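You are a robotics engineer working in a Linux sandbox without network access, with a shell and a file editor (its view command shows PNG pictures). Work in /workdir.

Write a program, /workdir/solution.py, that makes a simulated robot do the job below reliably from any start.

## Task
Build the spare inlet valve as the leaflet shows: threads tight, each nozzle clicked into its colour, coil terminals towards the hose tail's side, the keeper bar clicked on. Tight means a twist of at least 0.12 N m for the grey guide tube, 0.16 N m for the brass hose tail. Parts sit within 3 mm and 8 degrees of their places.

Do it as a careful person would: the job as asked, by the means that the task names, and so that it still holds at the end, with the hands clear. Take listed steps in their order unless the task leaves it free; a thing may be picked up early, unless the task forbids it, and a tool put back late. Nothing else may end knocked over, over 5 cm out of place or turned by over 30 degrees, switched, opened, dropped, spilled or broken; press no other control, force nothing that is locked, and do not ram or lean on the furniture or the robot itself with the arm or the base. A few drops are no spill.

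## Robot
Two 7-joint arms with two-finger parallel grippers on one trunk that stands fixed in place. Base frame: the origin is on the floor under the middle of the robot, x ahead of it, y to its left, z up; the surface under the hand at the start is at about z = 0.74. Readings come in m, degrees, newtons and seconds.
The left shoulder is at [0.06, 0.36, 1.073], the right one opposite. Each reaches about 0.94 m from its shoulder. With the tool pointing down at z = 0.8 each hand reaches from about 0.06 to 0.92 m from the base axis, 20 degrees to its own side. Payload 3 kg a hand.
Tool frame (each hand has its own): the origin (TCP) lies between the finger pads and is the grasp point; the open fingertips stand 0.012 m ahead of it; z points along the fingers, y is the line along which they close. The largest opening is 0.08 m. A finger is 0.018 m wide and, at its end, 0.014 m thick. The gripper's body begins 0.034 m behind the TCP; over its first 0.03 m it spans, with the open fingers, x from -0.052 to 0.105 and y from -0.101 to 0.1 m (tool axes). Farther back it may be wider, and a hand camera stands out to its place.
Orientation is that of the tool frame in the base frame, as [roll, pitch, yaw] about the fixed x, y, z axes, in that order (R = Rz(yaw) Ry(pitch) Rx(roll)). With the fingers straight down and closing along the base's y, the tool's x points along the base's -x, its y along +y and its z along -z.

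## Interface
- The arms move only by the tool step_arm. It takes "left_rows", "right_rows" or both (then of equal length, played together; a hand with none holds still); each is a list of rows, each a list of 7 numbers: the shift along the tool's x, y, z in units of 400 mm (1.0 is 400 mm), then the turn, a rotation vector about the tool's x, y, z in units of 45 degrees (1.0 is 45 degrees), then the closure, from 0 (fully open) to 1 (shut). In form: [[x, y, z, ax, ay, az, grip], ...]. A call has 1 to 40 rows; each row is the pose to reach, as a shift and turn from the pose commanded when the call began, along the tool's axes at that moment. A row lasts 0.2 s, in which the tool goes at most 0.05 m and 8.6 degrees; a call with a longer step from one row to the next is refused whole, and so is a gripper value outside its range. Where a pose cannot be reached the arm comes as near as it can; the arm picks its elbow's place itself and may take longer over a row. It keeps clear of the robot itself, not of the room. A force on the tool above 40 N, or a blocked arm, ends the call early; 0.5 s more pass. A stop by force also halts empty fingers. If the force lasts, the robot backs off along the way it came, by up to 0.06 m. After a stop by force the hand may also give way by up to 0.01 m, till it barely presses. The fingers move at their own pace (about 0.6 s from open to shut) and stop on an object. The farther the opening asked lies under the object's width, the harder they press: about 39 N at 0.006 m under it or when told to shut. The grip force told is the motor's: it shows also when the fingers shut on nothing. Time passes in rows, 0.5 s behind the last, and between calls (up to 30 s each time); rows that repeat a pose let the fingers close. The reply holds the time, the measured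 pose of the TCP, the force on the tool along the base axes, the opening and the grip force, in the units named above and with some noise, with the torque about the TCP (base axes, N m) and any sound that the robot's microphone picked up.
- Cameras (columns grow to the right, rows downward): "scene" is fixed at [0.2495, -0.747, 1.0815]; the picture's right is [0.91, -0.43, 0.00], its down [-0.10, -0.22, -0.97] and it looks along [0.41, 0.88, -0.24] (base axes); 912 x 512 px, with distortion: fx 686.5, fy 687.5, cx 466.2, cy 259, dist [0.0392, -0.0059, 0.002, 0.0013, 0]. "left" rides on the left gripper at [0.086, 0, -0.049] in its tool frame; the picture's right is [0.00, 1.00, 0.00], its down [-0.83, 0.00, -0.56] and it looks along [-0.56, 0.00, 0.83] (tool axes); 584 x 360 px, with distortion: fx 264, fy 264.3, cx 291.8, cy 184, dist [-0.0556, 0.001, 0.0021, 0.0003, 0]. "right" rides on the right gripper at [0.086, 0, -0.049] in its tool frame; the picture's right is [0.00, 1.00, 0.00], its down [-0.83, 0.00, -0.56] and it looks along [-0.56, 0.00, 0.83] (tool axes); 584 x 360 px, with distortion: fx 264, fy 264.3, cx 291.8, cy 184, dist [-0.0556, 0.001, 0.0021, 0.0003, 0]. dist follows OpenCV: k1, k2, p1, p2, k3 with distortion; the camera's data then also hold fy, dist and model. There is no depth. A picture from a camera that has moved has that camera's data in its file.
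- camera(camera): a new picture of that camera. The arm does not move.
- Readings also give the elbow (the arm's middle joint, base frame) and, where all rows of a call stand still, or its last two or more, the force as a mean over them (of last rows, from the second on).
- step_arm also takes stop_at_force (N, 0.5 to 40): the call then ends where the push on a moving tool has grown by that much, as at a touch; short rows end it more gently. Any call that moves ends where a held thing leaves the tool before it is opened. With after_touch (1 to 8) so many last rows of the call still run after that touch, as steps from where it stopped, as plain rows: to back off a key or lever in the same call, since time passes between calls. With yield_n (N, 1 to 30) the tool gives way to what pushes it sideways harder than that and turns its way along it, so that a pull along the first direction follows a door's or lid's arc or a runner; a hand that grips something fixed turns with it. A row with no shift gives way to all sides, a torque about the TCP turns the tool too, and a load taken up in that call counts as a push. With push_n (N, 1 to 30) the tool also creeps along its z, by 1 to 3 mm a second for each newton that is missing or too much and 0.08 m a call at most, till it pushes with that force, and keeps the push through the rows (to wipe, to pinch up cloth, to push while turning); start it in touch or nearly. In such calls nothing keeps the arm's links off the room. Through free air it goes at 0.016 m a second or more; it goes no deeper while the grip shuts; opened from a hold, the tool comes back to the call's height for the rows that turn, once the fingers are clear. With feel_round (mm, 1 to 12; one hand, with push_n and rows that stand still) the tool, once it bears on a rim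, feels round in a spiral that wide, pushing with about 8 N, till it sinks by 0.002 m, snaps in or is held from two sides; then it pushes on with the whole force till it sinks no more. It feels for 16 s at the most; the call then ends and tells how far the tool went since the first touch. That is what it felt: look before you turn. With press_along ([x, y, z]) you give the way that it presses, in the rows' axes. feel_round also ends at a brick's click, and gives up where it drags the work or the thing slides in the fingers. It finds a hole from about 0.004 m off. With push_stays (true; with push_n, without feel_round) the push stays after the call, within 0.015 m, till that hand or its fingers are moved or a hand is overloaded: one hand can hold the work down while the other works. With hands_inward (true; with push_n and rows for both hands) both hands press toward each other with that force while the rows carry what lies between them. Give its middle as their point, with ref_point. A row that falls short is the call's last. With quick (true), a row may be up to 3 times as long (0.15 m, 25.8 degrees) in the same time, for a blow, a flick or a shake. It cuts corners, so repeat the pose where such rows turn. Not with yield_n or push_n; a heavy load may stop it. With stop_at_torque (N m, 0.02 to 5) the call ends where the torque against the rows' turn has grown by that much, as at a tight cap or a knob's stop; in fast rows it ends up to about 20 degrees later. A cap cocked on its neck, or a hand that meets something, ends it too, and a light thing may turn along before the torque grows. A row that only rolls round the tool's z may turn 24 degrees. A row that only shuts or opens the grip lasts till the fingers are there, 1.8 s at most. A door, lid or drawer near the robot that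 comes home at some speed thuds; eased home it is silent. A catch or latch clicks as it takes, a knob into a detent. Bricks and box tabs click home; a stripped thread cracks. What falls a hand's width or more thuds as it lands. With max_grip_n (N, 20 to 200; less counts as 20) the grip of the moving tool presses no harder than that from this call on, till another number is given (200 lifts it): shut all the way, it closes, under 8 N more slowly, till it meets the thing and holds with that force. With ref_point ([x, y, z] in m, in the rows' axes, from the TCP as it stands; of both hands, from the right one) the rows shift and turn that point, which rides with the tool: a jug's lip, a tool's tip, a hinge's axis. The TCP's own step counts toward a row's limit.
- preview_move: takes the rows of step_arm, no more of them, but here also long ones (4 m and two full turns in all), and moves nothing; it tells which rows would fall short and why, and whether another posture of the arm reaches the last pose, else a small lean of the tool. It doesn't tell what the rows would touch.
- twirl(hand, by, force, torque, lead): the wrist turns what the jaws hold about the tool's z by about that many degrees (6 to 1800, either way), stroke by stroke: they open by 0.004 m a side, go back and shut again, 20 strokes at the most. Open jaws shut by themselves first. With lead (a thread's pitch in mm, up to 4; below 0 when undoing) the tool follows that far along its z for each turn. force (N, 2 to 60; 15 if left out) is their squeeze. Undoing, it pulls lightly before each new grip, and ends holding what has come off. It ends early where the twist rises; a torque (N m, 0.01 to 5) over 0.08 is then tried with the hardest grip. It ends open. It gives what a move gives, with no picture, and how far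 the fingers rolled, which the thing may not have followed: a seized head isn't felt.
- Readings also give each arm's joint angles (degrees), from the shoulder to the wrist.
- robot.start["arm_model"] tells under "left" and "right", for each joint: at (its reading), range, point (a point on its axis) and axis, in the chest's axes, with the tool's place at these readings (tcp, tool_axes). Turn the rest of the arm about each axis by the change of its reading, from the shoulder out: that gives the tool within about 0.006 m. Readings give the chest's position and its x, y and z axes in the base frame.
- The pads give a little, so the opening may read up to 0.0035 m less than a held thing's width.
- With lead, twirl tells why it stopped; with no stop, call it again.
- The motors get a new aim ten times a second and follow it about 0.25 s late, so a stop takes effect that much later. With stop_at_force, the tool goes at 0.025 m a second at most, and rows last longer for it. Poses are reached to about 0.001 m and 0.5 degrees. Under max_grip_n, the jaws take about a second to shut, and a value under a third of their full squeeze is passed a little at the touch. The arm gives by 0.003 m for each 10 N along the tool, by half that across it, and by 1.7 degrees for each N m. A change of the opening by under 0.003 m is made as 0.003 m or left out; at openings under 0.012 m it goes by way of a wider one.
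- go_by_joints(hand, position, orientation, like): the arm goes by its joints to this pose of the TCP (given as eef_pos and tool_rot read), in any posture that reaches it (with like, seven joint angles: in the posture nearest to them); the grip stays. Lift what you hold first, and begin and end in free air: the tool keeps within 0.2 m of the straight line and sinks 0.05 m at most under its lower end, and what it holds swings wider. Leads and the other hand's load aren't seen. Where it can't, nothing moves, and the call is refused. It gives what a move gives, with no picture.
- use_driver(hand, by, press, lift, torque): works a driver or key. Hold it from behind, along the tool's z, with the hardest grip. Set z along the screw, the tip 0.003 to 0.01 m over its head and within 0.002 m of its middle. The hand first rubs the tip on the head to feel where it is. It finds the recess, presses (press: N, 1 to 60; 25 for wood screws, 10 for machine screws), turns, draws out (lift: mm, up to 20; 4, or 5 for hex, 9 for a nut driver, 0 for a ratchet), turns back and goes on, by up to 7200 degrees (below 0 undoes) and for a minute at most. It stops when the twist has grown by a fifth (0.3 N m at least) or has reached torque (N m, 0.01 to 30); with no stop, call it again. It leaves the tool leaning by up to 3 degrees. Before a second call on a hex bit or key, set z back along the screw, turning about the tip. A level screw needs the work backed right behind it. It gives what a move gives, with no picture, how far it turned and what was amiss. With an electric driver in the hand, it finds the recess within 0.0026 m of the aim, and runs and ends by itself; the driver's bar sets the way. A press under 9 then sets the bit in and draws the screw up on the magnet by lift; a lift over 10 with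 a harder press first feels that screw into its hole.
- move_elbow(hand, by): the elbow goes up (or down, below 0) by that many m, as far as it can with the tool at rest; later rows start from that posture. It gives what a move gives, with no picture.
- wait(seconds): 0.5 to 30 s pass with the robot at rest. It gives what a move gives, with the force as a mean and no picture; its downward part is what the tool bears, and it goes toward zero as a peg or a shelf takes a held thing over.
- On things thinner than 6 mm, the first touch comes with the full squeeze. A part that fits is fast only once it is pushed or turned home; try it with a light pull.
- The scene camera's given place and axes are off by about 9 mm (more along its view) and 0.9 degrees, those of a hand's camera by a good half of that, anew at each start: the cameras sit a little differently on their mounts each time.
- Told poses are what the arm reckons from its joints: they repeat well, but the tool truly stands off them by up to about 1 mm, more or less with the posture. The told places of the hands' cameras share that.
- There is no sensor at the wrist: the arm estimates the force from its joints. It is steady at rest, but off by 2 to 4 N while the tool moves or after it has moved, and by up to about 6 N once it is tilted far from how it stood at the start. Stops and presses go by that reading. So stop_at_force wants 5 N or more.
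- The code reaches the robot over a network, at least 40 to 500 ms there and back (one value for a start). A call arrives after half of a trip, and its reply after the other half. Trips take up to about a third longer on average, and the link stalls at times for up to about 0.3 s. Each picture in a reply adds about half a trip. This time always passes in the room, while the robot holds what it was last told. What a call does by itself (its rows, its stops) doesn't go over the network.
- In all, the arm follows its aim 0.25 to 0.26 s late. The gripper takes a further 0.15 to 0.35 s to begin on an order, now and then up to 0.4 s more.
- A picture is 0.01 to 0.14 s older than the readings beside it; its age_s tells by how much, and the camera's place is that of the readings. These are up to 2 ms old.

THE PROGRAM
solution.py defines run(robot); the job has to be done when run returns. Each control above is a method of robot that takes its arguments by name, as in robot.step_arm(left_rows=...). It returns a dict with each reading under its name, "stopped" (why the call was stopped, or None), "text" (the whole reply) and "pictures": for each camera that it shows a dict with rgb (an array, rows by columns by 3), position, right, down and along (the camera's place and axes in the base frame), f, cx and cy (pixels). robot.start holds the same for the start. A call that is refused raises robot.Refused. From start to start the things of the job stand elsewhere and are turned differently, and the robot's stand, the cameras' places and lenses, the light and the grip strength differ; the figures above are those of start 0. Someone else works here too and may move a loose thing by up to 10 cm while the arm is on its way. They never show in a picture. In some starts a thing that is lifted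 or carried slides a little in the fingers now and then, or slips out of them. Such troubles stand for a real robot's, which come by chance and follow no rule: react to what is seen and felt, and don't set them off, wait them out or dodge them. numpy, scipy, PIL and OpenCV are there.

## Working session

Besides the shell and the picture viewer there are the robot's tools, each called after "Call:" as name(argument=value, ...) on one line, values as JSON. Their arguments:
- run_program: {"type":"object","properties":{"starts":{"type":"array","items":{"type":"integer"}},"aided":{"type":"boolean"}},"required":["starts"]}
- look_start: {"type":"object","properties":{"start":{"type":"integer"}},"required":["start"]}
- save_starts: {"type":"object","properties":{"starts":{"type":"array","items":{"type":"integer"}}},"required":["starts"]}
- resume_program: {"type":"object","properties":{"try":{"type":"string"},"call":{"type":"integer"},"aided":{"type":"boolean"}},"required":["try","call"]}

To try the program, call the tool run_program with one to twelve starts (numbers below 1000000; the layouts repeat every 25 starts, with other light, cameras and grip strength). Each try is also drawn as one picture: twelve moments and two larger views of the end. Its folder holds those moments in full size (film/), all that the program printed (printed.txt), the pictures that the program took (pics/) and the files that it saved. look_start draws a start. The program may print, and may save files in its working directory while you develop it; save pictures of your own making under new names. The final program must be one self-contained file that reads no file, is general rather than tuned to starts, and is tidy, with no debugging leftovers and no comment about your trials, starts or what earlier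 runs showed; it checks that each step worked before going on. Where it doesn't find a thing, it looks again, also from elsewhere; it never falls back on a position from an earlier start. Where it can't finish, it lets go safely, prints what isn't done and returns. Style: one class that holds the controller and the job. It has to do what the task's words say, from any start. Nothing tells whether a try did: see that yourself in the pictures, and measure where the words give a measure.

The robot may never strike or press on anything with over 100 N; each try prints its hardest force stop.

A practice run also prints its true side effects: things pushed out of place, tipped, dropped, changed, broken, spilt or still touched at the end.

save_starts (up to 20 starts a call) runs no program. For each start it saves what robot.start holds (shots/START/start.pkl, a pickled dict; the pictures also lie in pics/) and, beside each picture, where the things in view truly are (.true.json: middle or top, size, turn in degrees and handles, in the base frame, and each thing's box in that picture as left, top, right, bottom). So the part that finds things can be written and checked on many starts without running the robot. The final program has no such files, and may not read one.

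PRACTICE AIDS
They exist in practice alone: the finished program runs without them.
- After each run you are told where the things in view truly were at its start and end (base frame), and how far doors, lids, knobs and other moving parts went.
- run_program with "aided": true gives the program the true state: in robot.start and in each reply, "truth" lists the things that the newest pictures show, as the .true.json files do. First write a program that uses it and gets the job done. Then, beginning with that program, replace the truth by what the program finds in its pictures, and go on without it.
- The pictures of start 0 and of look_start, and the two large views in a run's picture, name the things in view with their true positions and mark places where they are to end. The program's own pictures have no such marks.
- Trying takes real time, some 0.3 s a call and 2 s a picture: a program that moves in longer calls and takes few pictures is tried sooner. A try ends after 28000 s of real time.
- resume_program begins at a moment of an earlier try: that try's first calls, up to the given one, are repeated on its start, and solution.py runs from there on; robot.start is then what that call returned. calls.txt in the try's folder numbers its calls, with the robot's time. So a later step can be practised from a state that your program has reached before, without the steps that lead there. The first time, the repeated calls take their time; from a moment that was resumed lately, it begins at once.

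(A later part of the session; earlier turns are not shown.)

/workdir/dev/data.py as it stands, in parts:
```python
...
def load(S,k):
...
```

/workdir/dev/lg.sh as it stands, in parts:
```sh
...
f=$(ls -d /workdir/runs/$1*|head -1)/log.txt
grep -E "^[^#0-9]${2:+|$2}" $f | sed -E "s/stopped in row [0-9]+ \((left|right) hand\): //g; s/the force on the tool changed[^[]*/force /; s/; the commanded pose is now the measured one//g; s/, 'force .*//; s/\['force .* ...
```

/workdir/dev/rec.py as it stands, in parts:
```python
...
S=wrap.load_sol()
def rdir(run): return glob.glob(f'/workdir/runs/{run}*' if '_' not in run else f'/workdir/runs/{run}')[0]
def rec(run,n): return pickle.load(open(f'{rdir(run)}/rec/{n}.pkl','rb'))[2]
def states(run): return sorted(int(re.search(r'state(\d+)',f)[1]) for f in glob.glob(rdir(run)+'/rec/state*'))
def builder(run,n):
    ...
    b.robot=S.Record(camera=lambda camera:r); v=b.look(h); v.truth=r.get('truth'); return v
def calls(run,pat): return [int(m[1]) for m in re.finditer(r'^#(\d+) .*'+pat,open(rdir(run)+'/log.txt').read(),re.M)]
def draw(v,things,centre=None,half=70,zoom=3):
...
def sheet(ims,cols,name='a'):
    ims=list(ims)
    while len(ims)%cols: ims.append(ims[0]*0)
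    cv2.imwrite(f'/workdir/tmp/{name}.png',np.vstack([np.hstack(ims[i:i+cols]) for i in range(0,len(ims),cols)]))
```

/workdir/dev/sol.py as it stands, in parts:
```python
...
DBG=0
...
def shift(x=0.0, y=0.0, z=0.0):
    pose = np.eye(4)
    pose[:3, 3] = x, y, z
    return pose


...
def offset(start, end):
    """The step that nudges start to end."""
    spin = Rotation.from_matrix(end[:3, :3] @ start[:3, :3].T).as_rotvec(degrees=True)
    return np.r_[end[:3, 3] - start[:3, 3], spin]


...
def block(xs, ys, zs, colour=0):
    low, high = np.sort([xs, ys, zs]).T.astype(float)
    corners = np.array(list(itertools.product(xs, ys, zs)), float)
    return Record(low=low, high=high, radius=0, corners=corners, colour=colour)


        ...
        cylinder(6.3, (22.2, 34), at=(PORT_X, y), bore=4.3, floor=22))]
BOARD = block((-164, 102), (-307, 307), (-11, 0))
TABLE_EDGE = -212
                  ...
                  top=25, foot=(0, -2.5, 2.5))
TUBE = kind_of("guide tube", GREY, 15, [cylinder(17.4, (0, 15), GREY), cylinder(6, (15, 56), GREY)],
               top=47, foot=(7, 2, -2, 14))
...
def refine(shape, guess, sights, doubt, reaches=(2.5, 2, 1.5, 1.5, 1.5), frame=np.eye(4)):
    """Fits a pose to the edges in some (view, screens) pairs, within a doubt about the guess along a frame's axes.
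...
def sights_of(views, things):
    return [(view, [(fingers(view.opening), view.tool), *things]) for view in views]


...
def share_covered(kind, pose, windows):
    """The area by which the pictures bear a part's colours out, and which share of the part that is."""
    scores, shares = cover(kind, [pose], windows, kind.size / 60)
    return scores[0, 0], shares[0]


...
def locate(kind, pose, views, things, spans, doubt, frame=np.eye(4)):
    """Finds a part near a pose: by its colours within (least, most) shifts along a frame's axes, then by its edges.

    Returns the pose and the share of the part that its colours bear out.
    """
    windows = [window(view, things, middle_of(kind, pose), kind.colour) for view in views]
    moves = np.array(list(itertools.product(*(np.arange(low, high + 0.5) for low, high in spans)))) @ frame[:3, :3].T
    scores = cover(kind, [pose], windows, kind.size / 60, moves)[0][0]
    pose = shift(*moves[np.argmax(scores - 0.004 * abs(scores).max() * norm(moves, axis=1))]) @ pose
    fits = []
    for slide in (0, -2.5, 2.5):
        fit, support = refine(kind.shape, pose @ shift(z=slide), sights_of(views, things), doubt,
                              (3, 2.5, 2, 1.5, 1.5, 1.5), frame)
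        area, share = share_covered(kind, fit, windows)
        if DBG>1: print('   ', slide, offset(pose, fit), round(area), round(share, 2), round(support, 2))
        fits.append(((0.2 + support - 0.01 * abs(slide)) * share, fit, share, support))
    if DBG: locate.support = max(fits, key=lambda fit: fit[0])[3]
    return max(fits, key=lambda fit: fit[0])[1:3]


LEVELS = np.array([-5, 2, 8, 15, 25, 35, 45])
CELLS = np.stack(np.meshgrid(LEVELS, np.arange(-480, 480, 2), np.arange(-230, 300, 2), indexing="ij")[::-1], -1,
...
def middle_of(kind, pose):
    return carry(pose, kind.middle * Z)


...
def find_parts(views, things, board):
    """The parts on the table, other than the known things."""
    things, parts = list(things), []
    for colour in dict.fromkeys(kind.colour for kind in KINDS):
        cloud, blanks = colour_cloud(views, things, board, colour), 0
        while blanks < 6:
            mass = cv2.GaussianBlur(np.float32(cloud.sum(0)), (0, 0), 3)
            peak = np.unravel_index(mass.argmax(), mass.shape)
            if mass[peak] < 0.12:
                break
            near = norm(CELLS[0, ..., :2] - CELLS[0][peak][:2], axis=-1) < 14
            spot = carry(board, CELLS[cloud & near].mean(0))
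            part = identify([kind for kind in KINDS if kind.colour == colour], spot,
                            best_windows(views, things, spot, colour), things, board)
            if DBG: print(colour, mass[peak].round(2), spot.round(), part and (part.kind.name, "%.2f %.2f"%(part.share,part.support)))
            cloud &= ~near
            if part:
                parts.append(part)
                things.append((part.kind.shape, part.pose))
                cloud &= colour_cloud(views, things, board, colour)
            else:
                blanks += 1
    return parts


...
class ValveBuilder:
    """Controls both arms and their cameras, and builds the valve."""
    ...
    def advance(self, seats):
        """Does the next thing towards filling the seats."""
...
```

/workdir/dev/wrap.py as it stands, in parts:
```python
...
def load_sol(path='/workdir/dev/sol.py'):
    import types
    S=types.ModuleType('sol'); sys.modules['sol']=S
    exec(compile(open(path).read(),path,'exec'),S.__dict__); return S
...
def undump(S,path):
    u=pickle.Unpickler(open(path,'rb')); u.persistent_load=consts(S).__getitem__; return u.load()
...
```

```bash
cd /workdir/dev; cp p1.py p2.py p3.py ../tmp/; python3 - <<'E'
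s=open('p1.py').read()
s=s.replace("BOARD = block((-164, 102), (-307, 307), (-11, 0))","BOARD = block((-165.5, 105.5), (-310.5, 310.5), (-11, 0))")
old=s[s.index("    pose = shift(*moves[np.argmax(scores - 0.004"):s.index("LEVELS =")]
new='''    fits = []
    for move, slide in itertools.product((moves[scores.argmax()], 0 * X), (0, -2.5, 2.5)):
        fit, support = refine(kind.shape, shift(*move) @ pose @ shift(z=slide), sights_of(views, things), doubt,
                              (3, 2.5, 2, 1.5, 1.5, 1.5), frame)
        share = share_covered(kind, fit, windows)[1]
        if DBG>1: print('   ', slide, offset(pose, fit), round(share, 2), round(support, 2))
        fits.append(((0.2 + support - 0.01 * norm(offset(pose, fit)[:3])) * share, fit, share, support))
    if DBG: locate.support = max(fits, key=lambda fit: fit[0])[3]
    return max(fits, key=lambda fit: fit[0])[1:3]


'''
s=s.replace(old,new)
open('p1.py','w').write(s)
E
cat > replay.py <<'E'
"replay(run, hook, pick): runs the run's own sol.py on its recorded replies, one advance per state"
from rec import *
import types
class End(BaseException): pass
class Replay:
    Refused=type('Refused',(Exception,),{})
    def __init__(s,run,n): s.run,s.n=run,n
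    def __getattr__(s,name):
        def call(**kw):
            s.n+=1
            try: nm,_,r=pickle.load(open(f'{rdir(s.run)}/rec/{s.n}.pkl','rb'))
            except FileNotFoundError: raise End
            if nm!=name: raise End
            return r
        return call
def replay(run,hook,pick=lambda line:True):
    O=wrap.load_sol(rdir(run)+'/sol.py'); O.print=lambda *a:None
    log=open(rdir(run)+'/log.txt').read()
    for blk in log.split('=== advance ')[1:]:
        n=int(re.search(r'state(\d+)',blk)[1])
        if not pick(blk): continue
        b=O.ValveBuilder.__new__(O.ValveBuilder); vars(b).update(wrap.undump(O,f'{rdir(run)}/rec/state{n}.pkl')['vars']); b.robot=Replay(run,n)
        hook(O,b)
        step=next(s for s in b.steps if not all(q.done for q in s))
        try: b.advance([q for q in step if not q.done])
        except (End,RuntimeError): pass
E
cat > t_loc.py <<'E'
from replay import *
S.DBG=1; pat=sys.argv[1]
def hook(O,b):
    O.old=getattr(O,'old',O.locate)
    def locate(kind,pose,views,things,spans,doubt,frame):
        r=O.old(kind,pose,views,things,spans,doubt,frame); q=S.locate(kind,pose,views,things,spans,doubt,frame)
        f=lambda p:S.offset(S.inv(frame)@pose,S.inv(frame)@p)[:5].round(1)
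        if len(views)>1 and kind.name=='guide tube' or S.norm(f(r[0])[:3])>2.5 or S.norm(f(q[0])[:3])>2.5: print(run[-1],b.robot.n,kind.name[:5],len(views),f(r[0]),'->',f(q[0]),'%.2f %.2f'%(q[1],S.locate.support))
        return r
    O.locate=locate
for run in sys.argv[2:]: replay(run,hook,lambda blk:re.search(pat,blk))
E
export OMP_NUM_THREADS=1; (python3 t_loc.py . 015_start0 015_start1 015_start4 > ../tmp/d1.txt 2>&1 & python3 t_loc.py . 015_start2 015_start3 015_start6 > ../tmp/d2.txt 2>&1; wait); cat ../tmp/d1.txt ../tmp/d2.txt | sed -E 's/ +/ /g'
```

```text
0 356 guide 2 [-7.7 0.7 -2.6 -0.1 0.9] -> [ 0.2 -0. 0.8 0.1 -1.7] 0.71 0.33
0 365 guide 1 [ 0.9 0.1 7.5 -0. -1.1] -> [ 0.5 0.1 11.7 0. -1.2] 0.98 0.22
1 193 plung 2 [-1.1 -0. 3.2 -0.3 -2.3] -> [ 0.9 0. 1.1 -0.3 1.3] 0.92 0.43
1 283 guide 2 [-1.5 0.8 2. 0. -0.2] -> [ 0.2 0.8 1.7 -0. -1. ] 0.51 0.30
1 356 guide 2 [-7.2 0.6 1.2 0.1 -0.5] -> [-0.5 -0. 1.3 -0.1 -1.1] 0.50 0.35
1 365 guide 1 [ 0.9 -0. 6.6 -0.1 1.9] -> [ 0.9 -0. 6.6 -0.1 1.9] 0.87 0.36
1 428 guide 2 [-1. 0.5 2.3 -0.1 -2.3] -> [-0.2 0.6 1.9 -0.2 -2.1] 0.57 0.32
4 168 plung 2 [ 1.4 -0.3 1.2 0.2 -1.6] -> [ 2.6 -0.2 -0. 0.2 1.9] 0.93 0.45
2 168 plung 2 [ 0.8 -0.1 2.8 0. -3.9] -> [ 0.6 -0.1 2.9 0.1 -3.7] 0.96 0.48
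2 312 guide 2 [-7.9 0.4 6.5 0. -0.1] -> [-4.4 0.3 7. -0. -1.6] 0.70 0.23
2 320 guide 1 [ 1.1 -0. 6.8 0. 0.6] -> [ 0.6 -0.1 8. 0. 0.9] 0.93 0.34
2 383 guide 2 [ 0.7 -0.1 -0. -0. -1.3] -> [ 0.3 -0.4 0.2 0. -0.9] 0.63 0.40
2 751 keepe 1 [-0.6 0. 7.9 0. -0.9] -> [-0.4 0.1 -0. 0.1 -0.1] 0.87 0.64
3 258 guide 2 [-8.2 -1.5 -0.4 -0.1 0.9] -> [0. 0.1 1.6 0.1 0.1] 0.72 0.41
3 267 guide 1 [0.1 0. 8.8 0. 2.7] -> [0.1 0. 8.8 0. 2.7] 0.98 0.22
3 339 guide 2 [ 0.5 0.1 -0.4 -0. -0.3] -> [-0.7 -0. 0.9 -0. 0.1] 0.82 0.37
3 411 guide 2 [ 0.2 0.5 -0.1 0. 0.1] -> [-0.3 0.4 0.8 0. 0.8] 0.83 0.39
6 229 guide 2 [-7.2 -1.4 -3.8 -0.1 0.7] -> [-0. -0.2 -0.5 0. -0.2] 0.74 0.34
6 238 guide 1 [ 0.2 0. 8. -0.1 2. ] -> [-0.2 0.1 7.8 -0. 1.2] 0.97 0.19
6 301 guide 2 [-0.7 0.3 -0.4 0. -0. ] -> [-0.8 -0.2 0.2 0. -0.4] 0.69 0.39
6 370 guide 2 [-7.7 -1.1 1.9 -0.5 0. ] -> [ 0.4 -0.1 0.6 -0. -0.6] 0.75 0.38
6 378 guide 1 [ 0.5 -0. 8.2 0.1 2.8] -> [-0.1 0.2 0.1 0.2 -0.3] 0.89 0.16
```

```bash
cd /workdir/dev; cat > t_x.py <<'E'
from replay import *
S.DBG=1; ims=[]
def hook(O,b):
    O.old=getattr(O,'old',O.locate)
    def locate(kind,pose,views,things,spans,doubt,frame):
        r=O.old(kind,pose,views,things,spans,doubt,frame)
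        if b.robot.n in want:
            S.DBG=2; print(b.robot.n); q=S.locate(kind,pose,views,things,spans,doubt,frame)
            for v in views: ims.append(draw(v,[(kind.shape,pose),(kind.shape,q[0])],S.middle_of(kind,pose),65,3))
        return r
    O.locate=locate
for run,want in (('015_start2',[312]),('015_start0',[365]),('015_start6',[378])): replay(run,hook,lambda blk:any(f'#{n} ' in blk for n in want))
sheet(ims,4)
E
python3 t_x.py | sed -E 's/ +/ /g'
```

```text
312
 0 [ 0.23 -10.19 0.9 -1.42 0.12 0.15] 0.72 0.22
 -2.5 [ 0.29 -8.3 -0.75 -1.59 0.01 0.01] 0.7 0.23
 2.5 [ 0.56 -11.54 2.64 -0.51 -0.15 -0.2 ] 0.75 0.23
 0 [-0.49 -0.87 -0.45 -0.65 -0.17 -0.22] 0.71 0.12
 -2.5 [-0.61 1.32 -2.39 -0.68 0.08 0.1 ] 0.68 0.12
 2.5 [-0.61 -2.39 1. -0.45 0.62 0.8 ] 0.73 0.11
365
 0 [ -0.46 -0.23 -10.45 -0.74 0.95 0. ] 0.98 0.16
 -2.5 [ -0.41 -0.22 -11.69 0.65 -0.99 0. ] 0.98 0.22
 2.5 [-0.26 -0.02 -9.35 -1.89 2.42 0.01] 0.97 0.19
 0 [-0.1 0.12 0.22 -0.32 0.24 0. ] 0.84 0.1
 -2.5 [-0.24 -0.09 -2.56 -0.39 0.39 0. ] 0.88 0.14
 2.5 [-0.36 -0.03 2.54 0.04 -0.38 -0. ] 0.79 0.13
378
 0 [-0.5 -0.35 -5.1 0.67 -0.79 -0. ] 0.96 0.17
 -2.5 [-0.88 -0.76 -7.06 0.34 -0.34 -0. ] 0.97 0.19
 2.5 [-0.29 -0.24 -3.35 0.15 -0.06 -0. ] 0.94 0.14
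 0 [-0.01 0.21 -0.14 0.02 -0.34 -0. ] 0.89 0.16
 -2.5 [-0.33 -0.23 -1.95 0.6 -0.89 -0. ] 0.92 0.14
 2.5 [-0.06 0.13 2.14 -0.55 0.46 0. ] 0.87 0.15
```

View /workdir/tmp/a.png

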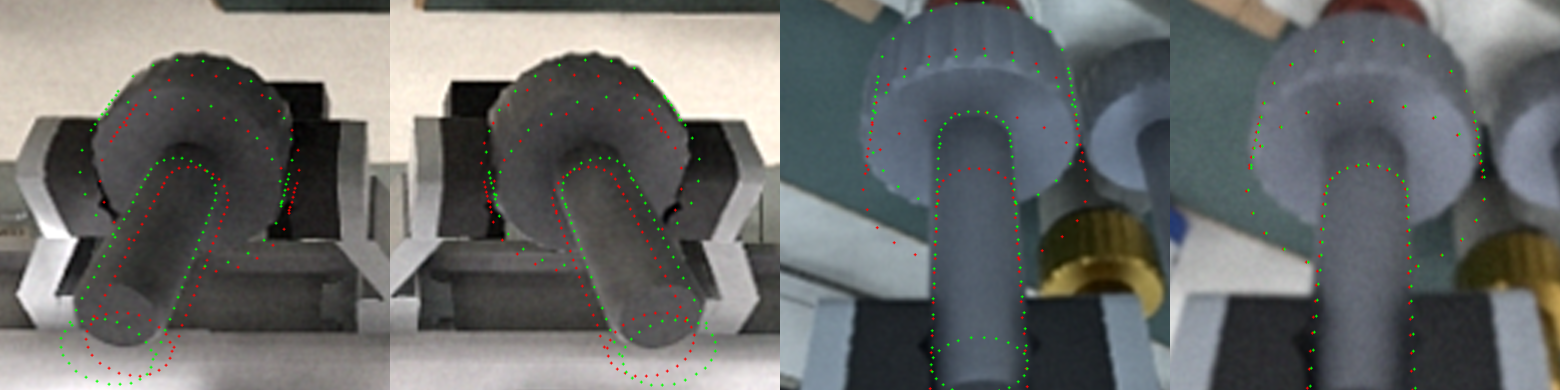

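```bash
cd /workdir && wc -l dev/p1.py dev/p2.py dev/p3.py && cat dev/p1.py
```

```text
  773 dev/p1.py
  199 dev/p2.py
  690 dev/p3.py
 1662 total
"""Builds the spare inlet valve with two arms and their hand cameras.

Lengths are in millimetres, angles in degrees, and poses are 4 x 4 matrices in the base frame.
A part's own frame has its origin under its foot and z along its axis as it sits in the valve.
The valve's frame has its origin on the mat under the middle of the seats and x towards the inlet.
"""
import itertools
from collections import Counter
from types import SimpleNamespace as Record

import cv2
import numpy as np
from numpy.linalg import inv, norm
from scipy.optimize import least_squares
from scipy.spatial import KDTree
from scipy.spatial.transform import Rotation

DBG=0
X, Y, Z = np.eye(3)
SIDE = {"left": 1, "right": -1}
OTHER = {"left": "right", "right": "left"}


# ---------------------------------------------------------------- poses

def shift(x=0.0, y=0.0, z=0.0):
    pose = np.eye(4)
    pose[:3, 3] = x, y, z
    return pose


def turn(axis, degrees=1.0):
    pose = np.eye(4)
    pose[:3, :3] = cv2.Rodrigues(np.radians(degrees) * np.asarray(axis, float))[0]
    return pose


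def carry(pose, points):
    return np.asarray(points) @ pose[:3, :3].T + pose[:3, 3]


def nudged(pose, step):
    """The pose after a shift (step[:3]) and a turn about its origin (step[3:]), in outer axes."""
    result = turn(step[3:]) @ pose
    result[:3, 3] = pose[:3, 3] + step[:3]
    return result


def offset(start, end):
    """The step that nudges start to end."""
    spin = Rotation.from_matrix(end[:3, :3] @ start[:3, :3].T).as_rotvec(degrees=True)
    return np.r_[end[:3, 3] - start[:3, 3], spin]


def unit(vectors):
    return vectors / (norm(vectors, axis=-1, keepdims=True) + 1e-12)


def bearing(vector):
    return np.degrees(np.arctan2(vector[1], vector[0]))


def angle(a, b):
    return np.degrees(np.arctan2(norm(np.cross(a, b)), np.dot(a, b)))


def wrapped(degrees):
    return (degrees + 180) % 360 - 180


DOWN = turn(Y, 180)


# ---------------------------------------------------------------- shapes

RED, BRICK, ORANGE, YELLOW, GREEN, BLUE, GREY, STEEL, PALE, MAT, DARK = (1 << bit for bit in range(11))
WARM = RED | BRICK | ORANGE | YELLOW
HUES = WARM | GREEN | BLUE
RING = np.array([[np.cos(a), np.sin(a), 0] for a in np.linspace(0, 2 * np.pi, 24, endpoint=False)])


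def block(xs, ys, zs, colour=0):
    low, high = np.sort([xs, ys, zs]).T.astype(float)
    corners = np.array(list(itertools.product(xs, ys, zs)), float)
    return Record(low=low, high=high, radius=0, corners=corners, colour=colour)


def cylinder(radius, zs, colour=0, at=(0, 0), bore=0, floor=-np.inf):
    solid = block((at[0] - radius, at[0] + radius), (at[1] - radius, at[1] + radius), zs, colour)
    solid.radius, solid.at, solid.bore, solid.floor = radius, np.array(at, float), bore, floor
    solid.corners = np.vstack([radius * RING + [*at, z] for z in zs])
    return solid


ROW = (78, 26, -26, -78)
PORT_X, INLET_X = -40, 52
BODY = [block((-15.6, 15.6), (-92.3, 92.3), (0.8, 21.2)),
        cylinder(14.5, (0, 20.7), at=(INLET_X, 0)),
        cylinder(12.9, (20.7, 35.1), at=(INLET_X, 0), bore=10.1, floor=21.6)] + [
    solid for y in ROW for solid in (
        cylinder(13.8, (22.5, 35.2), at=(0, y), bore=10.4, floor=27.8),
        cylinder(2.8, (27.8, 27.9), at=(0, y)),
        cylinder(7.6, (0, 12.5), at=(PORT_X, y)),
        cylinder(8.7, (12.5, 22.2), HUES, at=(PORT_X, y)),
        cylinder(6.3, (22.2, 34), at=(PORT_X, y), bore=4.3, floor=22))]
BOARD = block((-165.5, 105.5), (-310.5, 310.5), (-11, 0))
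TABLE_EDGE = -212
MAT_MIDDLE, MAT_HALF = np.array([-30, 0]), np.array([131, 306.3])
FIXTURES = ([block((-28, 28), (side * 88, side * 110), (0, 12), WARM) for side in (1, -1)]
            + [block((-135, -95), (side * 48, side * 56), (0, 8), WARM) for side in (1, -1)]
            + [block((-135, 40), (-277, -253), (0, 15), WARM)])


def skin_of(shape, pitch=3):
    """Points spread over a shape's surface."""
    points = []
    for solid in shape:
        xs, ys, zs = (np.linspace(low, high, int((high - low) / pitch) + 2)
                      for low, high in zip(solid.low, solid.high))
        if solid.radius:
            points += [radius * RING[::1 + (radius < 7)] + [*solid.at, z] for z in zs
                       for radius in (np.arange(solid.radius, 0, -5) if z in zs[[0, -1]] else [solid.radius])]
        else:
            grid = np.stack(np.meshgrid(xs, ys, zs), -1).reshape(-1, 3)
            points.append(grid[((grid == solid.low) | (grid == solid.high)).any(1)])
    return np.vstack(points)


def kind_of(name, colour, middle, shape, top, foot=(), turns=range(0, 360, 15)):
    """A kind of part.

    It is sought by a colour whose middle lies at a height on its axis. It is gripped at the top height to be
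    fitted, and at one of the foot heights to be handed over. The turns about its axis leave it as it was.
    """
    skin = skin_of(shape, 2)
    return Record(name=name, colour=colour, middle=middle, shape=shape, top=top, foot=foot, turns=turns,
                  skin=skin, size=norm(skin - middle * Z, axis=1).max(), length=skin[:, 2].max())


STRAINER = kind_of("strainer", ORANGE, 13,
                   [cylinder(9.8, (0, 8.5)), cylinder(9.8, (8.5, 12), ORANGE), cylinder(4, (12, 28), ORANGE)],
                   top=28, foot=(3, 0))
TAIL = kind_of("hose tail", YELLOW, 13,
               [cylinder(16.5, (0, 16), YELLOW), cylinder(7.6, (16, 40), YELLOW, bore=5.4)],
               top=33, foot=(7, 3))
PLUNGER = kind_of("plunger", BRICK, 2, [cylinder(9.8, (0, 4.5), BRICK), cylinder(4, (4.5, 27), STEEL)],
                  top=25, foot=(0, -2.5, 2.5))
TUBE = kind_of("guide tube", GREY, 15, [cylinder(17.4, (0, 15), GREY), cylinder(6, (15, 56), GREY)],
               top=47, foot=(7, 2, -2, 14))
NOZZLES = [kind_of(name + " nozzle", colour, 12, [cylinder(3.6, (0, 8.5), colour), cylinder(7, (8.5, 19.5), colour)],
                   top=20, foot=(-3, -5))
           for name, colour in (("red", RED), ("yellow", YELLOW), ("green", GREEN), ("blue", BLUE))]
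COIL = kind_of("coil", BLUE, 14.5,
               [cylinder(16.4, (0, 29), BLUE, bore=6.8), block((14, 21.8), (-8.7, 8.7), (7.5, 20.5), BLUE),
                block((21.8, 30), (4.3, 5.5), (11, 17), YELLOW), block((21.8, 30), (-5.5, -4.3), (11, 17), YELLOW),
                block((-11.8, -11.7), (-11.5, 11.5), (7.6, 19.8), PALE)],
               top=28, foot=(2, -4), turns=[0])
BAR = kind_of("keeper bar", GREY, 4,
              [block((-11, 11), (-92, 92), (0, 8.5), GREY)] + [cylinder(7.4, (8.5, 8.6), GREY, at=(0, y)) for y in ROW],
              top=9, turns=[0, 180])
KINDS = [BAR, COIL, TUBE, TAIL, STRAINER, PLUNGER, *NOZZLES]


def pads(opening):
    return [block((-9, 9), (side * opening / 2, side * (opening / 2 + 9)), (-5, 9.4)) for side in (1, -1)]


def fingers(opening):
    return [block((-half, half), (side * opening / 2, side * (opening / 2 + thick)), zs) for side in (1, -1)
            for half, thick, zs in ((9.2, 14, (-2, 12.2)), (10, 19, (-14, -2)), (10.5, 27, (-40, -14)))]


def outline(shape, eye):
    """Points on the edges of a shape as seen from the eye, and the way each edge runs there."""
    points, ways = [], []
    for solid in shape:
        size = solid.high - solid.low
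        if solid.radius:
            rims = [(solid.radius, solid.low[2]), (solid.radius, solid.high[2])]
            if solid.bore:
                rims.append((solid.bore, solid.high[2]))
                if solid.floor < solid.low[2]:
                    rims.append((solid.bore, solid.low[2]))
            for radius, z in rims:
                points.append(radius * RING + [*solid.at, z])
                ways.append(np.cross(Z, RING))
            towards = eye[:2] - solid.at
            spread = np.degrees(np.arccos(min(solid.radius / norm(towards), 1)))
            lines = [(turn(Z, bearing(towards) + side * spread)[:3, 0] * solid.radius
                      + [*solid.at, solid.low[2]], 2) for side in (1, -1)]
        else:
            lines = [(corner, k) for corner in solid.corners for k in range(3) if corner[k] == solid.low[k]]
        for start, k in lines:
            count = int(np.clip(size[k] / 2, 0, 16))
< truncated lines 248-550 >
...ves) - project(view, middle))
        rim = int(min(abs(slides).max(), 100)) + 1
        crop = np.c_[np.eye(2) * zoom, rim - low], tuple(size + 2 * rim)
        bits, seen = (cv2.warpAffine(layer, *crop, flags=cv2.INTER_NEAREST) for layer in (view.bits, clear))
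        gains = np.float32(np.where(bits[..., None] & colours, weights, -0.6 * weights) * seen[..., None])
        for n, order in enumerate(np.argsort(-norm(middles - eye[:3, 3], axis=2))):
            canvas = np.zeros(size[::-1], np.uint16)
            for k in order:
                hull = cv2.convexHull(np.int32(8 * (outlines[k][n] - low)))
                cv2.fillConvexPoly(canvas, hull, shape[k].colour, cv2.LINE_8, 3)
            matches = cv2.matchTemplate(gains, np.float32(canvas[..., None] == colours), cv2.TM_CCORR)
            scores[n] += cv2.remap(matches, np.float32(slides + rim)[None], None, cv2.INTER_LINEAR)[0]
            main = (canvas == kind.colour) & (seen[rim:-rim, rim:-rim] > 0)
            areas[n] += np.count_nonzero(bits[rim:-rim, rim:-rim][main] & kind.colour), main.sum()
    return scores * cell ** 2, areas[:, 0] / np.maximum(areas[:, 1], 60 / cell ** 2)


def share_covered(kind, pose, windows):
    """The area by which the pictures bear a part's colours out, and which share of the part that is."""
    scores, shares = cover(kind, [pose], windows, kind.size / 60)
    return scores[0, 0], shares[0]


def attitudes(kind):
    """The ways in which a part may stand, lean or lie."""
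    if kind is BAR:
        return [turn(Z, yaw) for yaw in range(-90, 90, 6)]
    tilts, spins = ((0, 25, 90), range(0, 360, 45)) if kind is COIL else ((0, 25, 75, 90, 105, 120, 180), [0])
    return [turn(Z, yaw) @ turn(Y, tilt) @ turn(Z, spin) for tilt in tilts
            for yaw in (range(0, 360, 30 if kind is not COIL else 45) if tilt % 180 else [0]) for spin in spins]


def headroom(points, board):
    """How far the lowest of the points stands above the ground."""
    return (points[:, 2] - ground_at(board, points)).min()


def footing(kind, pose, board):
    """From 1 for a part that rests on the ground to 0 for one far above or below it."""
    if carry(inv(board), middle_of(kind, pose))[0] < TABLE_EDGE:
        return 0
    gap = headroom(carry(pose, kind.skin), board)
    return 0.8 + 0.2 / (1 + (gap / 3) ** 2) if gap > 0 else 1 / (1 + (gap / 8) ** 2)


def search_pose(kind, spot, windows, board):
    """The few poses near a spot in which a part's shape best covers its colours in the pictures."""
    down = shift(z=-kind.middle)

    def best_of(poses, cells, reach, count):
        cell = kind.size / cells
        steps = np.linspace(-reach, reach, 2 * min(int(reach / cell), 12) + 1)
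        moves = np.array(list(itertools.product(steps, steps, steps[abs(steps) < 14])))
        scores = cover(kind, np.array(poses) @ down, windows, cell, moves)[0]
        poses = [shift(*moves[row.argmax()]) @ pose for pose, row in zip(poses, scores)]
        merits = [row.max() * footing(kind, pose @ down, board) for pose, row in zip(poses, scores)]
        return [poses[k] for k in np.argsort(merits)[::-1][:count]]

    found = []
    for pose in best_of([shift(*spot) @ attitude for attitude in attitudes(kind)], 18,
                        kind.size * (1 if kind is BAR else 0.5), 3):
        for degrees, cells in ((14, 24), (7, 32)):
            axes = [Z / 3] if kind is BAR else pose[:3, :3].T[:2 + (kind is COIL)]
            tips = itertools.product((0, -degrees, degrees), repeat=len(axes))
            pose, = best_of([nudged(pose, np.r_[0, 0, 0, np.dot(tip, axes)]) for tip in tips],
                            cells, kind.size * degrees / 70, 1)
        found.append(pose @ down)
    return found


def locate(kind, pose, views, things, spans, doubt, frame=np.eye(4)):
    """Finds a part near a pose: by its colours within (least, most) shifts along a frame's axes, then by its edges.

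    Returns the pose and the share of the part that its colours bear out.
    """
    windows = [window(view, things, middle_of(kind, pose), kind.colour) for view in views]
    moves = np.array(list(itertools.product(*(np.arange(low, high + 0.5) for low, high in spans)))) @ frame[:3, :3].T
    scores = cover(kind, [pose], windows, kind.size / 60, moves)[0][0]
    fits = []
    for move, slide in itertools.product((moves[scores.argmax()], 0 * X), (0, -2.5, 2.5)):
        fit, support = refine(kind.shape, shift(*move) @ pose @ shift(z=slide), sights_of(views, things), doubt,
                              (3, 2.5, 2, 1.5, 1.5, 1.5), frame)
        share = share_covered(kind, fit, windows)[1]
        if DBG>1: print('   ', slide, offset(pose, fit), round(share, 2), round(support, 2))
        fits.append(((0.2 + support - 0.01 * norm(offset(pose, fit)[:3])) * share, fit, share, support))
    if DBG: locate.support = max(fits, key=lambda fit: fit[0])[3]
    return max(fits, key=lambda fit: fit[0])[1:3]


LEVELS = np.array([-5, 2, 8, 15, 25, 35, 45])
CELLS = np.stack(np.meshgrid(LEVELS, np.arange(-480, 480, 2), np.arange(-230, 300, 2), indexing="ij")[::-1], -1,
                 dtype=np.float32)


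def colour_cloud(views, things, board, colour):
    """Which cells over the table most pictures show in a colour that none of the things explains."""
    seen, found = np.zeros((2, *CELLS.shape[:3]), np.uint8)
    rows, columns = np.float32(np.indices(CELLS.shape[1:3]))
    for view in views:
        shown = np.uint8(view.bits & colour > 0) & open_pixels(view, mimics(things, colour))
        marked = open_pixels(view, things) + 2 * shown
        for k, corner in enumerate(CELLS[:, 0, 0]):
            matrix = projection(view) @ board @ np.c_[[2, 0, 0, 0], [0, 2, 0, 0], [*corner, 1]]
            layer = cv2.warpPerspective(marked, matrix, rows.shape[::-1], flags=cv2.WARP_INVERSE_MAP)
            a, b, c = np.float32(matrix[2])
            layer *= abs(a * columns + b * rows + c - 215) < 215
            seen[k] += layer > 0
            found[k] += layer > 1
    return (found >= 2) & (found >= 0.66 * seen)


def ground_at(board, points):
    """The height of the mat or the table under each point."""
    spots = carry(inv(board), points)[..., :2]
    on_board = ((spots >= BOARD.low[:2]) & (spots <= BOARD.high[:2])).all(-1)
    return board[2, 3] + np.where(on_board, 0, BOARD.low[2])


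def middle_of(kind, pose):
    return carry(pose, kind.middle * Z)


def tilt_of(pose):
    return angle(pose[:3, 2], Z)


def best_windows(views, things, point, colour, count=4):
    """The nearest views that have the point in plain sight, each with its clear pixels."""
    chosen = []
    for view in sorted(views, key=lambda view: norm(eye_of(view)[:3, 3] - point)):
        column, row = np.int32(project(view, point))
        if 8 < column < view.rgb.shape[1] - 8 and 8 < row < view.rgb.shape[0] - 8 and len(chosen) < count:
            clear = window(view, things, point, colour)[1]
            if clear[row - 6:row + 7, column - 6:column + 7].mean() > 0.5:
                chosen.append((view, clear))
    return chosen


def settle(kind, pose, windows, things, board):
    """Fits a rough pose to the edges, and sets it on the ground if it is near that."""
    sights = sights_of([view for view, _ in windows], things)
    pose, support = refine(kind.shape, pose, sights, [2, 2, 2, 8, 8, 8], (3, 2.5, 2, 1.5, 1.5, 1.5))
    if kind is COIL and tilt_of(pose) > 120:
        pose = pose @ COIL_OVER
    if tilt_of(pose) < (14 if kind is PLUNGER else 8):
        middle = middle_of(kind, pose)
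        height = ground_at(board, pose[:3, 3]) if kind is not BAR else pose[2, 3]
        height = min((height, board[2, 3]), key=lambda level: abs(level - pose[2, 3]))
        if abs(height - pose[2, 3]) < 3:
            pose = shift(*middle[:2], height) @ turn(Z, bearing(pose[:3, 0]))
            return refine(kind.shape, pose, sights, [2, 2, 0.1, 1e-3, 1e-3, 8])
    gap = headroom(carry(pose, kind.skin), board)
    return (shift(z=-gap) @ pose if -2.5 < gap < 1.5 else pose), support


def identify(kinds, spot, windows, things, board, guesses=()):
    """The part that best explains the pictures of a spot, or None."""
    best = None
    for kind in kinds if len(windows) > 1 else []:
        rough = search_pose(kind, spot, windows, board) + list(guesses)
        if kind is PLUNGER:
            rough.append(rough[0] @ shift(z=kind.shape[0].high[2]) @ turn(X, 180))
        for pose in rough:
            if share_covered(kind, pose, windows)[1] > 0.45:
                pose, support = settle(kind, pose, windows, things, board)
                area, share = share_covered(kind, pose, windows)
                merit = area * (0.2 + support) * footing(kind, pose, board)
                if DBG>1: print('    ',kind.name,round(area),round(share,2),round(support,2),round(footing(kind,pose,board),2),round(tilt_of(pose)),round(bearing(pose[:,2])))
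                if share > 0.6 and support > 0.2 and merit > (best.merit if best else 0):
                    best = Record(kind=kind, pose=pose, seat=None, moves=0, merit=merit, share=share, support=support)
    return best


def find_parts(views, things, board):
    """The parts on the table, other than the known things."""
    things, parts = list(things), []
    for colour in dict.fromkeys(kind.colour for kind in KINDS):
        cloud, blanks = colour_cloud(views, things, board, colour), 0
        while blanks < 6:
            mass = cv2.GaussianBlur(np.float32(cloud.sum(0)), (0, 0), 3)
            peak = np.unravel_index(mass.argmax(), mass.shape)
            if mass[peak] < 0.12:
                break
            near = norm(CELLS[0, ..., :2] - CELLS[0][peak][:2], axis=-1) < 14
            spot = carry(board, CELLS[cloud & near].mean(0))
            part = identify([kind for kind in KINDS if kind.colour == colour], spot,
                            best_windows(views, things, spot, colour), things, board)
            if DBG: print(colour, mass[peak].round(2), spot.round(), part and (part.kind.name, "%.2f %.2f"%(part.share,part.support)))
            cloud &= ~near
            if part:
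                parts.append(part)
                things.append((part.kind.shape, part.pose))
                cloud &= colour_cloud(views, things, board, colour)
            else:
                blanks += 1
    return parts


def distance(shape, points):
    """How far each point lies outside a shape."""
    gaps = []
    for solid in shape:
        beyond = np.maximum(solid.low - points, points - solid.high)
        if solid.radius:
            beyond = np.stack([norm(points[..., :2] - solid.at, axis=-1) - solid.radius, beyond[..., 2]], -1)
        gaps.append(norm(np.maximum(beyond, 0), axis=-1) + np.minimum(beyond.max(-1), 0))
    return np.min(gaps, 0)


COIL_OVER = shift(z=29) @ turn(X, 180)
LEAFLET = [block((0, 6), (-216, 216), (0, 310), HUES | GREY)]
LEAFLET_LEAN = 30
LEAFLET_DARK = [(-54, 41), (-72, 41), (-102, 41), (-132, 41), (-152, 41), (-102, 71),
                (141, 76), (128, 79), (116, 66), (102, 72), (90, 58), (76, 65), (63, 50)]
LEAFLET_LIGHT = [(-35, 41), (-172, 41), (-70, 64), (-135, 64), (-72, 20), (-102, 20), (-132, 20),
                 (166, 72), (38, 52), (70, 80), (130, 22), (105, 88), (20, 40)]


def find_leaflet(views, board):
    """The leaflet's pose behind the mat, from the two dark drawings along its foot, or None."""
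    marks = np.array([(0, y, z) for y, z in LEAFLET_DARK + LEAFLET_LIGHT])
    wanted = np.float32([1] * len(LEAFLET_DARK) + [-1] * len(LEAFLET_LIGHT))
    feet = np.array([(x, y, BOARD.low[2]) for x in range(120, 250, 4) for y in range(-180, 180, 5)])
    darkness = [cv2.GaussianBlur(np.float32(view.bits & DARK > 0), (0, 0), 2) * open_pixels(view) for view in views]
    best, found = 6, None
    for yaw in range(-18, 19, 2):
        attitude = turn(Z, yaw) @ turn(Y, LEAFLET_LEAN)
        points = carry(board, feet[:, None] + carry(attitude, marks))
        scores = sum(cv2.remap(dark, np.float32(project(view, points)), None, cv2.INTER_NEAREST) @ wanted
                     for view, dark in zip(views, darkness))
        if scores.max() > best:
            best, found = scores.max(), board @ shift(*feet[scores.argmax()]) @ attitude
    if DBG: print('leaflet', best)
    return found


def port_nozzles(views, body):
    """The kinds of nozzle in the order of the ports, from the colours of the ports' collars."""
    collars, sights = [solid for solid in BODY if solid.colour], sights_of(views, [(BODY, body)])
    votes = np.array([[share_shown([collar], body, kind.colour, sights) for kind in NOZZLES] for collar in collars])
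    if DBG: print(votes.diagonal(), np.sort(votes)[:, -2])
    return [NOZZLES[k] for k in max(itertools.permutations(range(4)), key=lambda order: votes[range(4), order].sum())]


def share_shown(shape, pose, colour, sights):
    """The share of a shape's visible points that some (view, screens) pairs show in a colour."""
    points, hits = carry(pose, skin_of([solid for solid in shape if solid.colour & colour], 2)), []
    for view, screens in sights:
        columns, rows = np.int32(np.round(project(view, points[in_sight(view, points, [(shape, pose), *screens])]))).T
        hits += list(view.bits[rows, columns] & colour > 0)
    return sum(hits) / max(len(hits), 1)


def hidden_share(part, things, eye):
    """The share of a part that the things hide from the eye."""
    points = carry(part.pose, part.kind.skin[::7])
    return np.any([screened(shape, carry(inv(pose), eye), carry(inv(pose), points)) for shape, pose in things], 0).mean()


def label_vote(view, pose):
    """How much better a coil's label reads the right way up than upside down, or 0 if it doesn't show."""
    if angle(carry(inv(pose), eye_of(view)[:3, 3])[:2] @ np.eye(2, 3), -X) > 45:
        return 0
    ink = np.zeros((44, 72), np.float32)
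    for word, left, right, top in (("230", 9, 42, 2), ("V", 48, 63, 2), ("50", 9, 31, 25), ("Hz", 37, 62, 25)):
        glyphs = cv2.putText(np.zeros((80, 200), np.uint8), word, (5, 60), cv2.FONT_HERSHEY_SIMPLEX, 2, 255, 7)
        x, y, width, height = cv2.boundingRect(glyphs)
        ink[top:top + 15, left:right] = cv2.resize(glyphs[y:y + height, x:x + width], (right - left, 15),
                                                   interpolation=cv2.INTER_AREA)
    label = (16.5 * np.array([turn(Z, degrees)[:3, 0] for degrees in np.linspace(135, 225, 104)])
             + np.linspace(22, 7.5, 58)[:, None, None] * Z)
    light = cv2.remap(view.rgb, np.float32(project(view, carry(pose, label))), None, cv2.INTER_CUBIC).sum(2)
    light = np.log(np.maximum(light, np.percentile(light[8:-8, 20:-20], 2)).clip(0) + 10)
    light, text = (cv2.GaussianBlur(image, (0, 0), blur) - cv2.GaussianBlur(image, (0, 0), 6)
                   for image, blur in ((light, 0.5), (-ink, 1.8)))
    upright, over = (cv2.matchTemplate(light, way, cv2.TM_CCOEFF_NORMED).max() for way in (text, cv2.flip(text, -1)))
    return upright - over if max(upright, over) > 0.5 else 0
```

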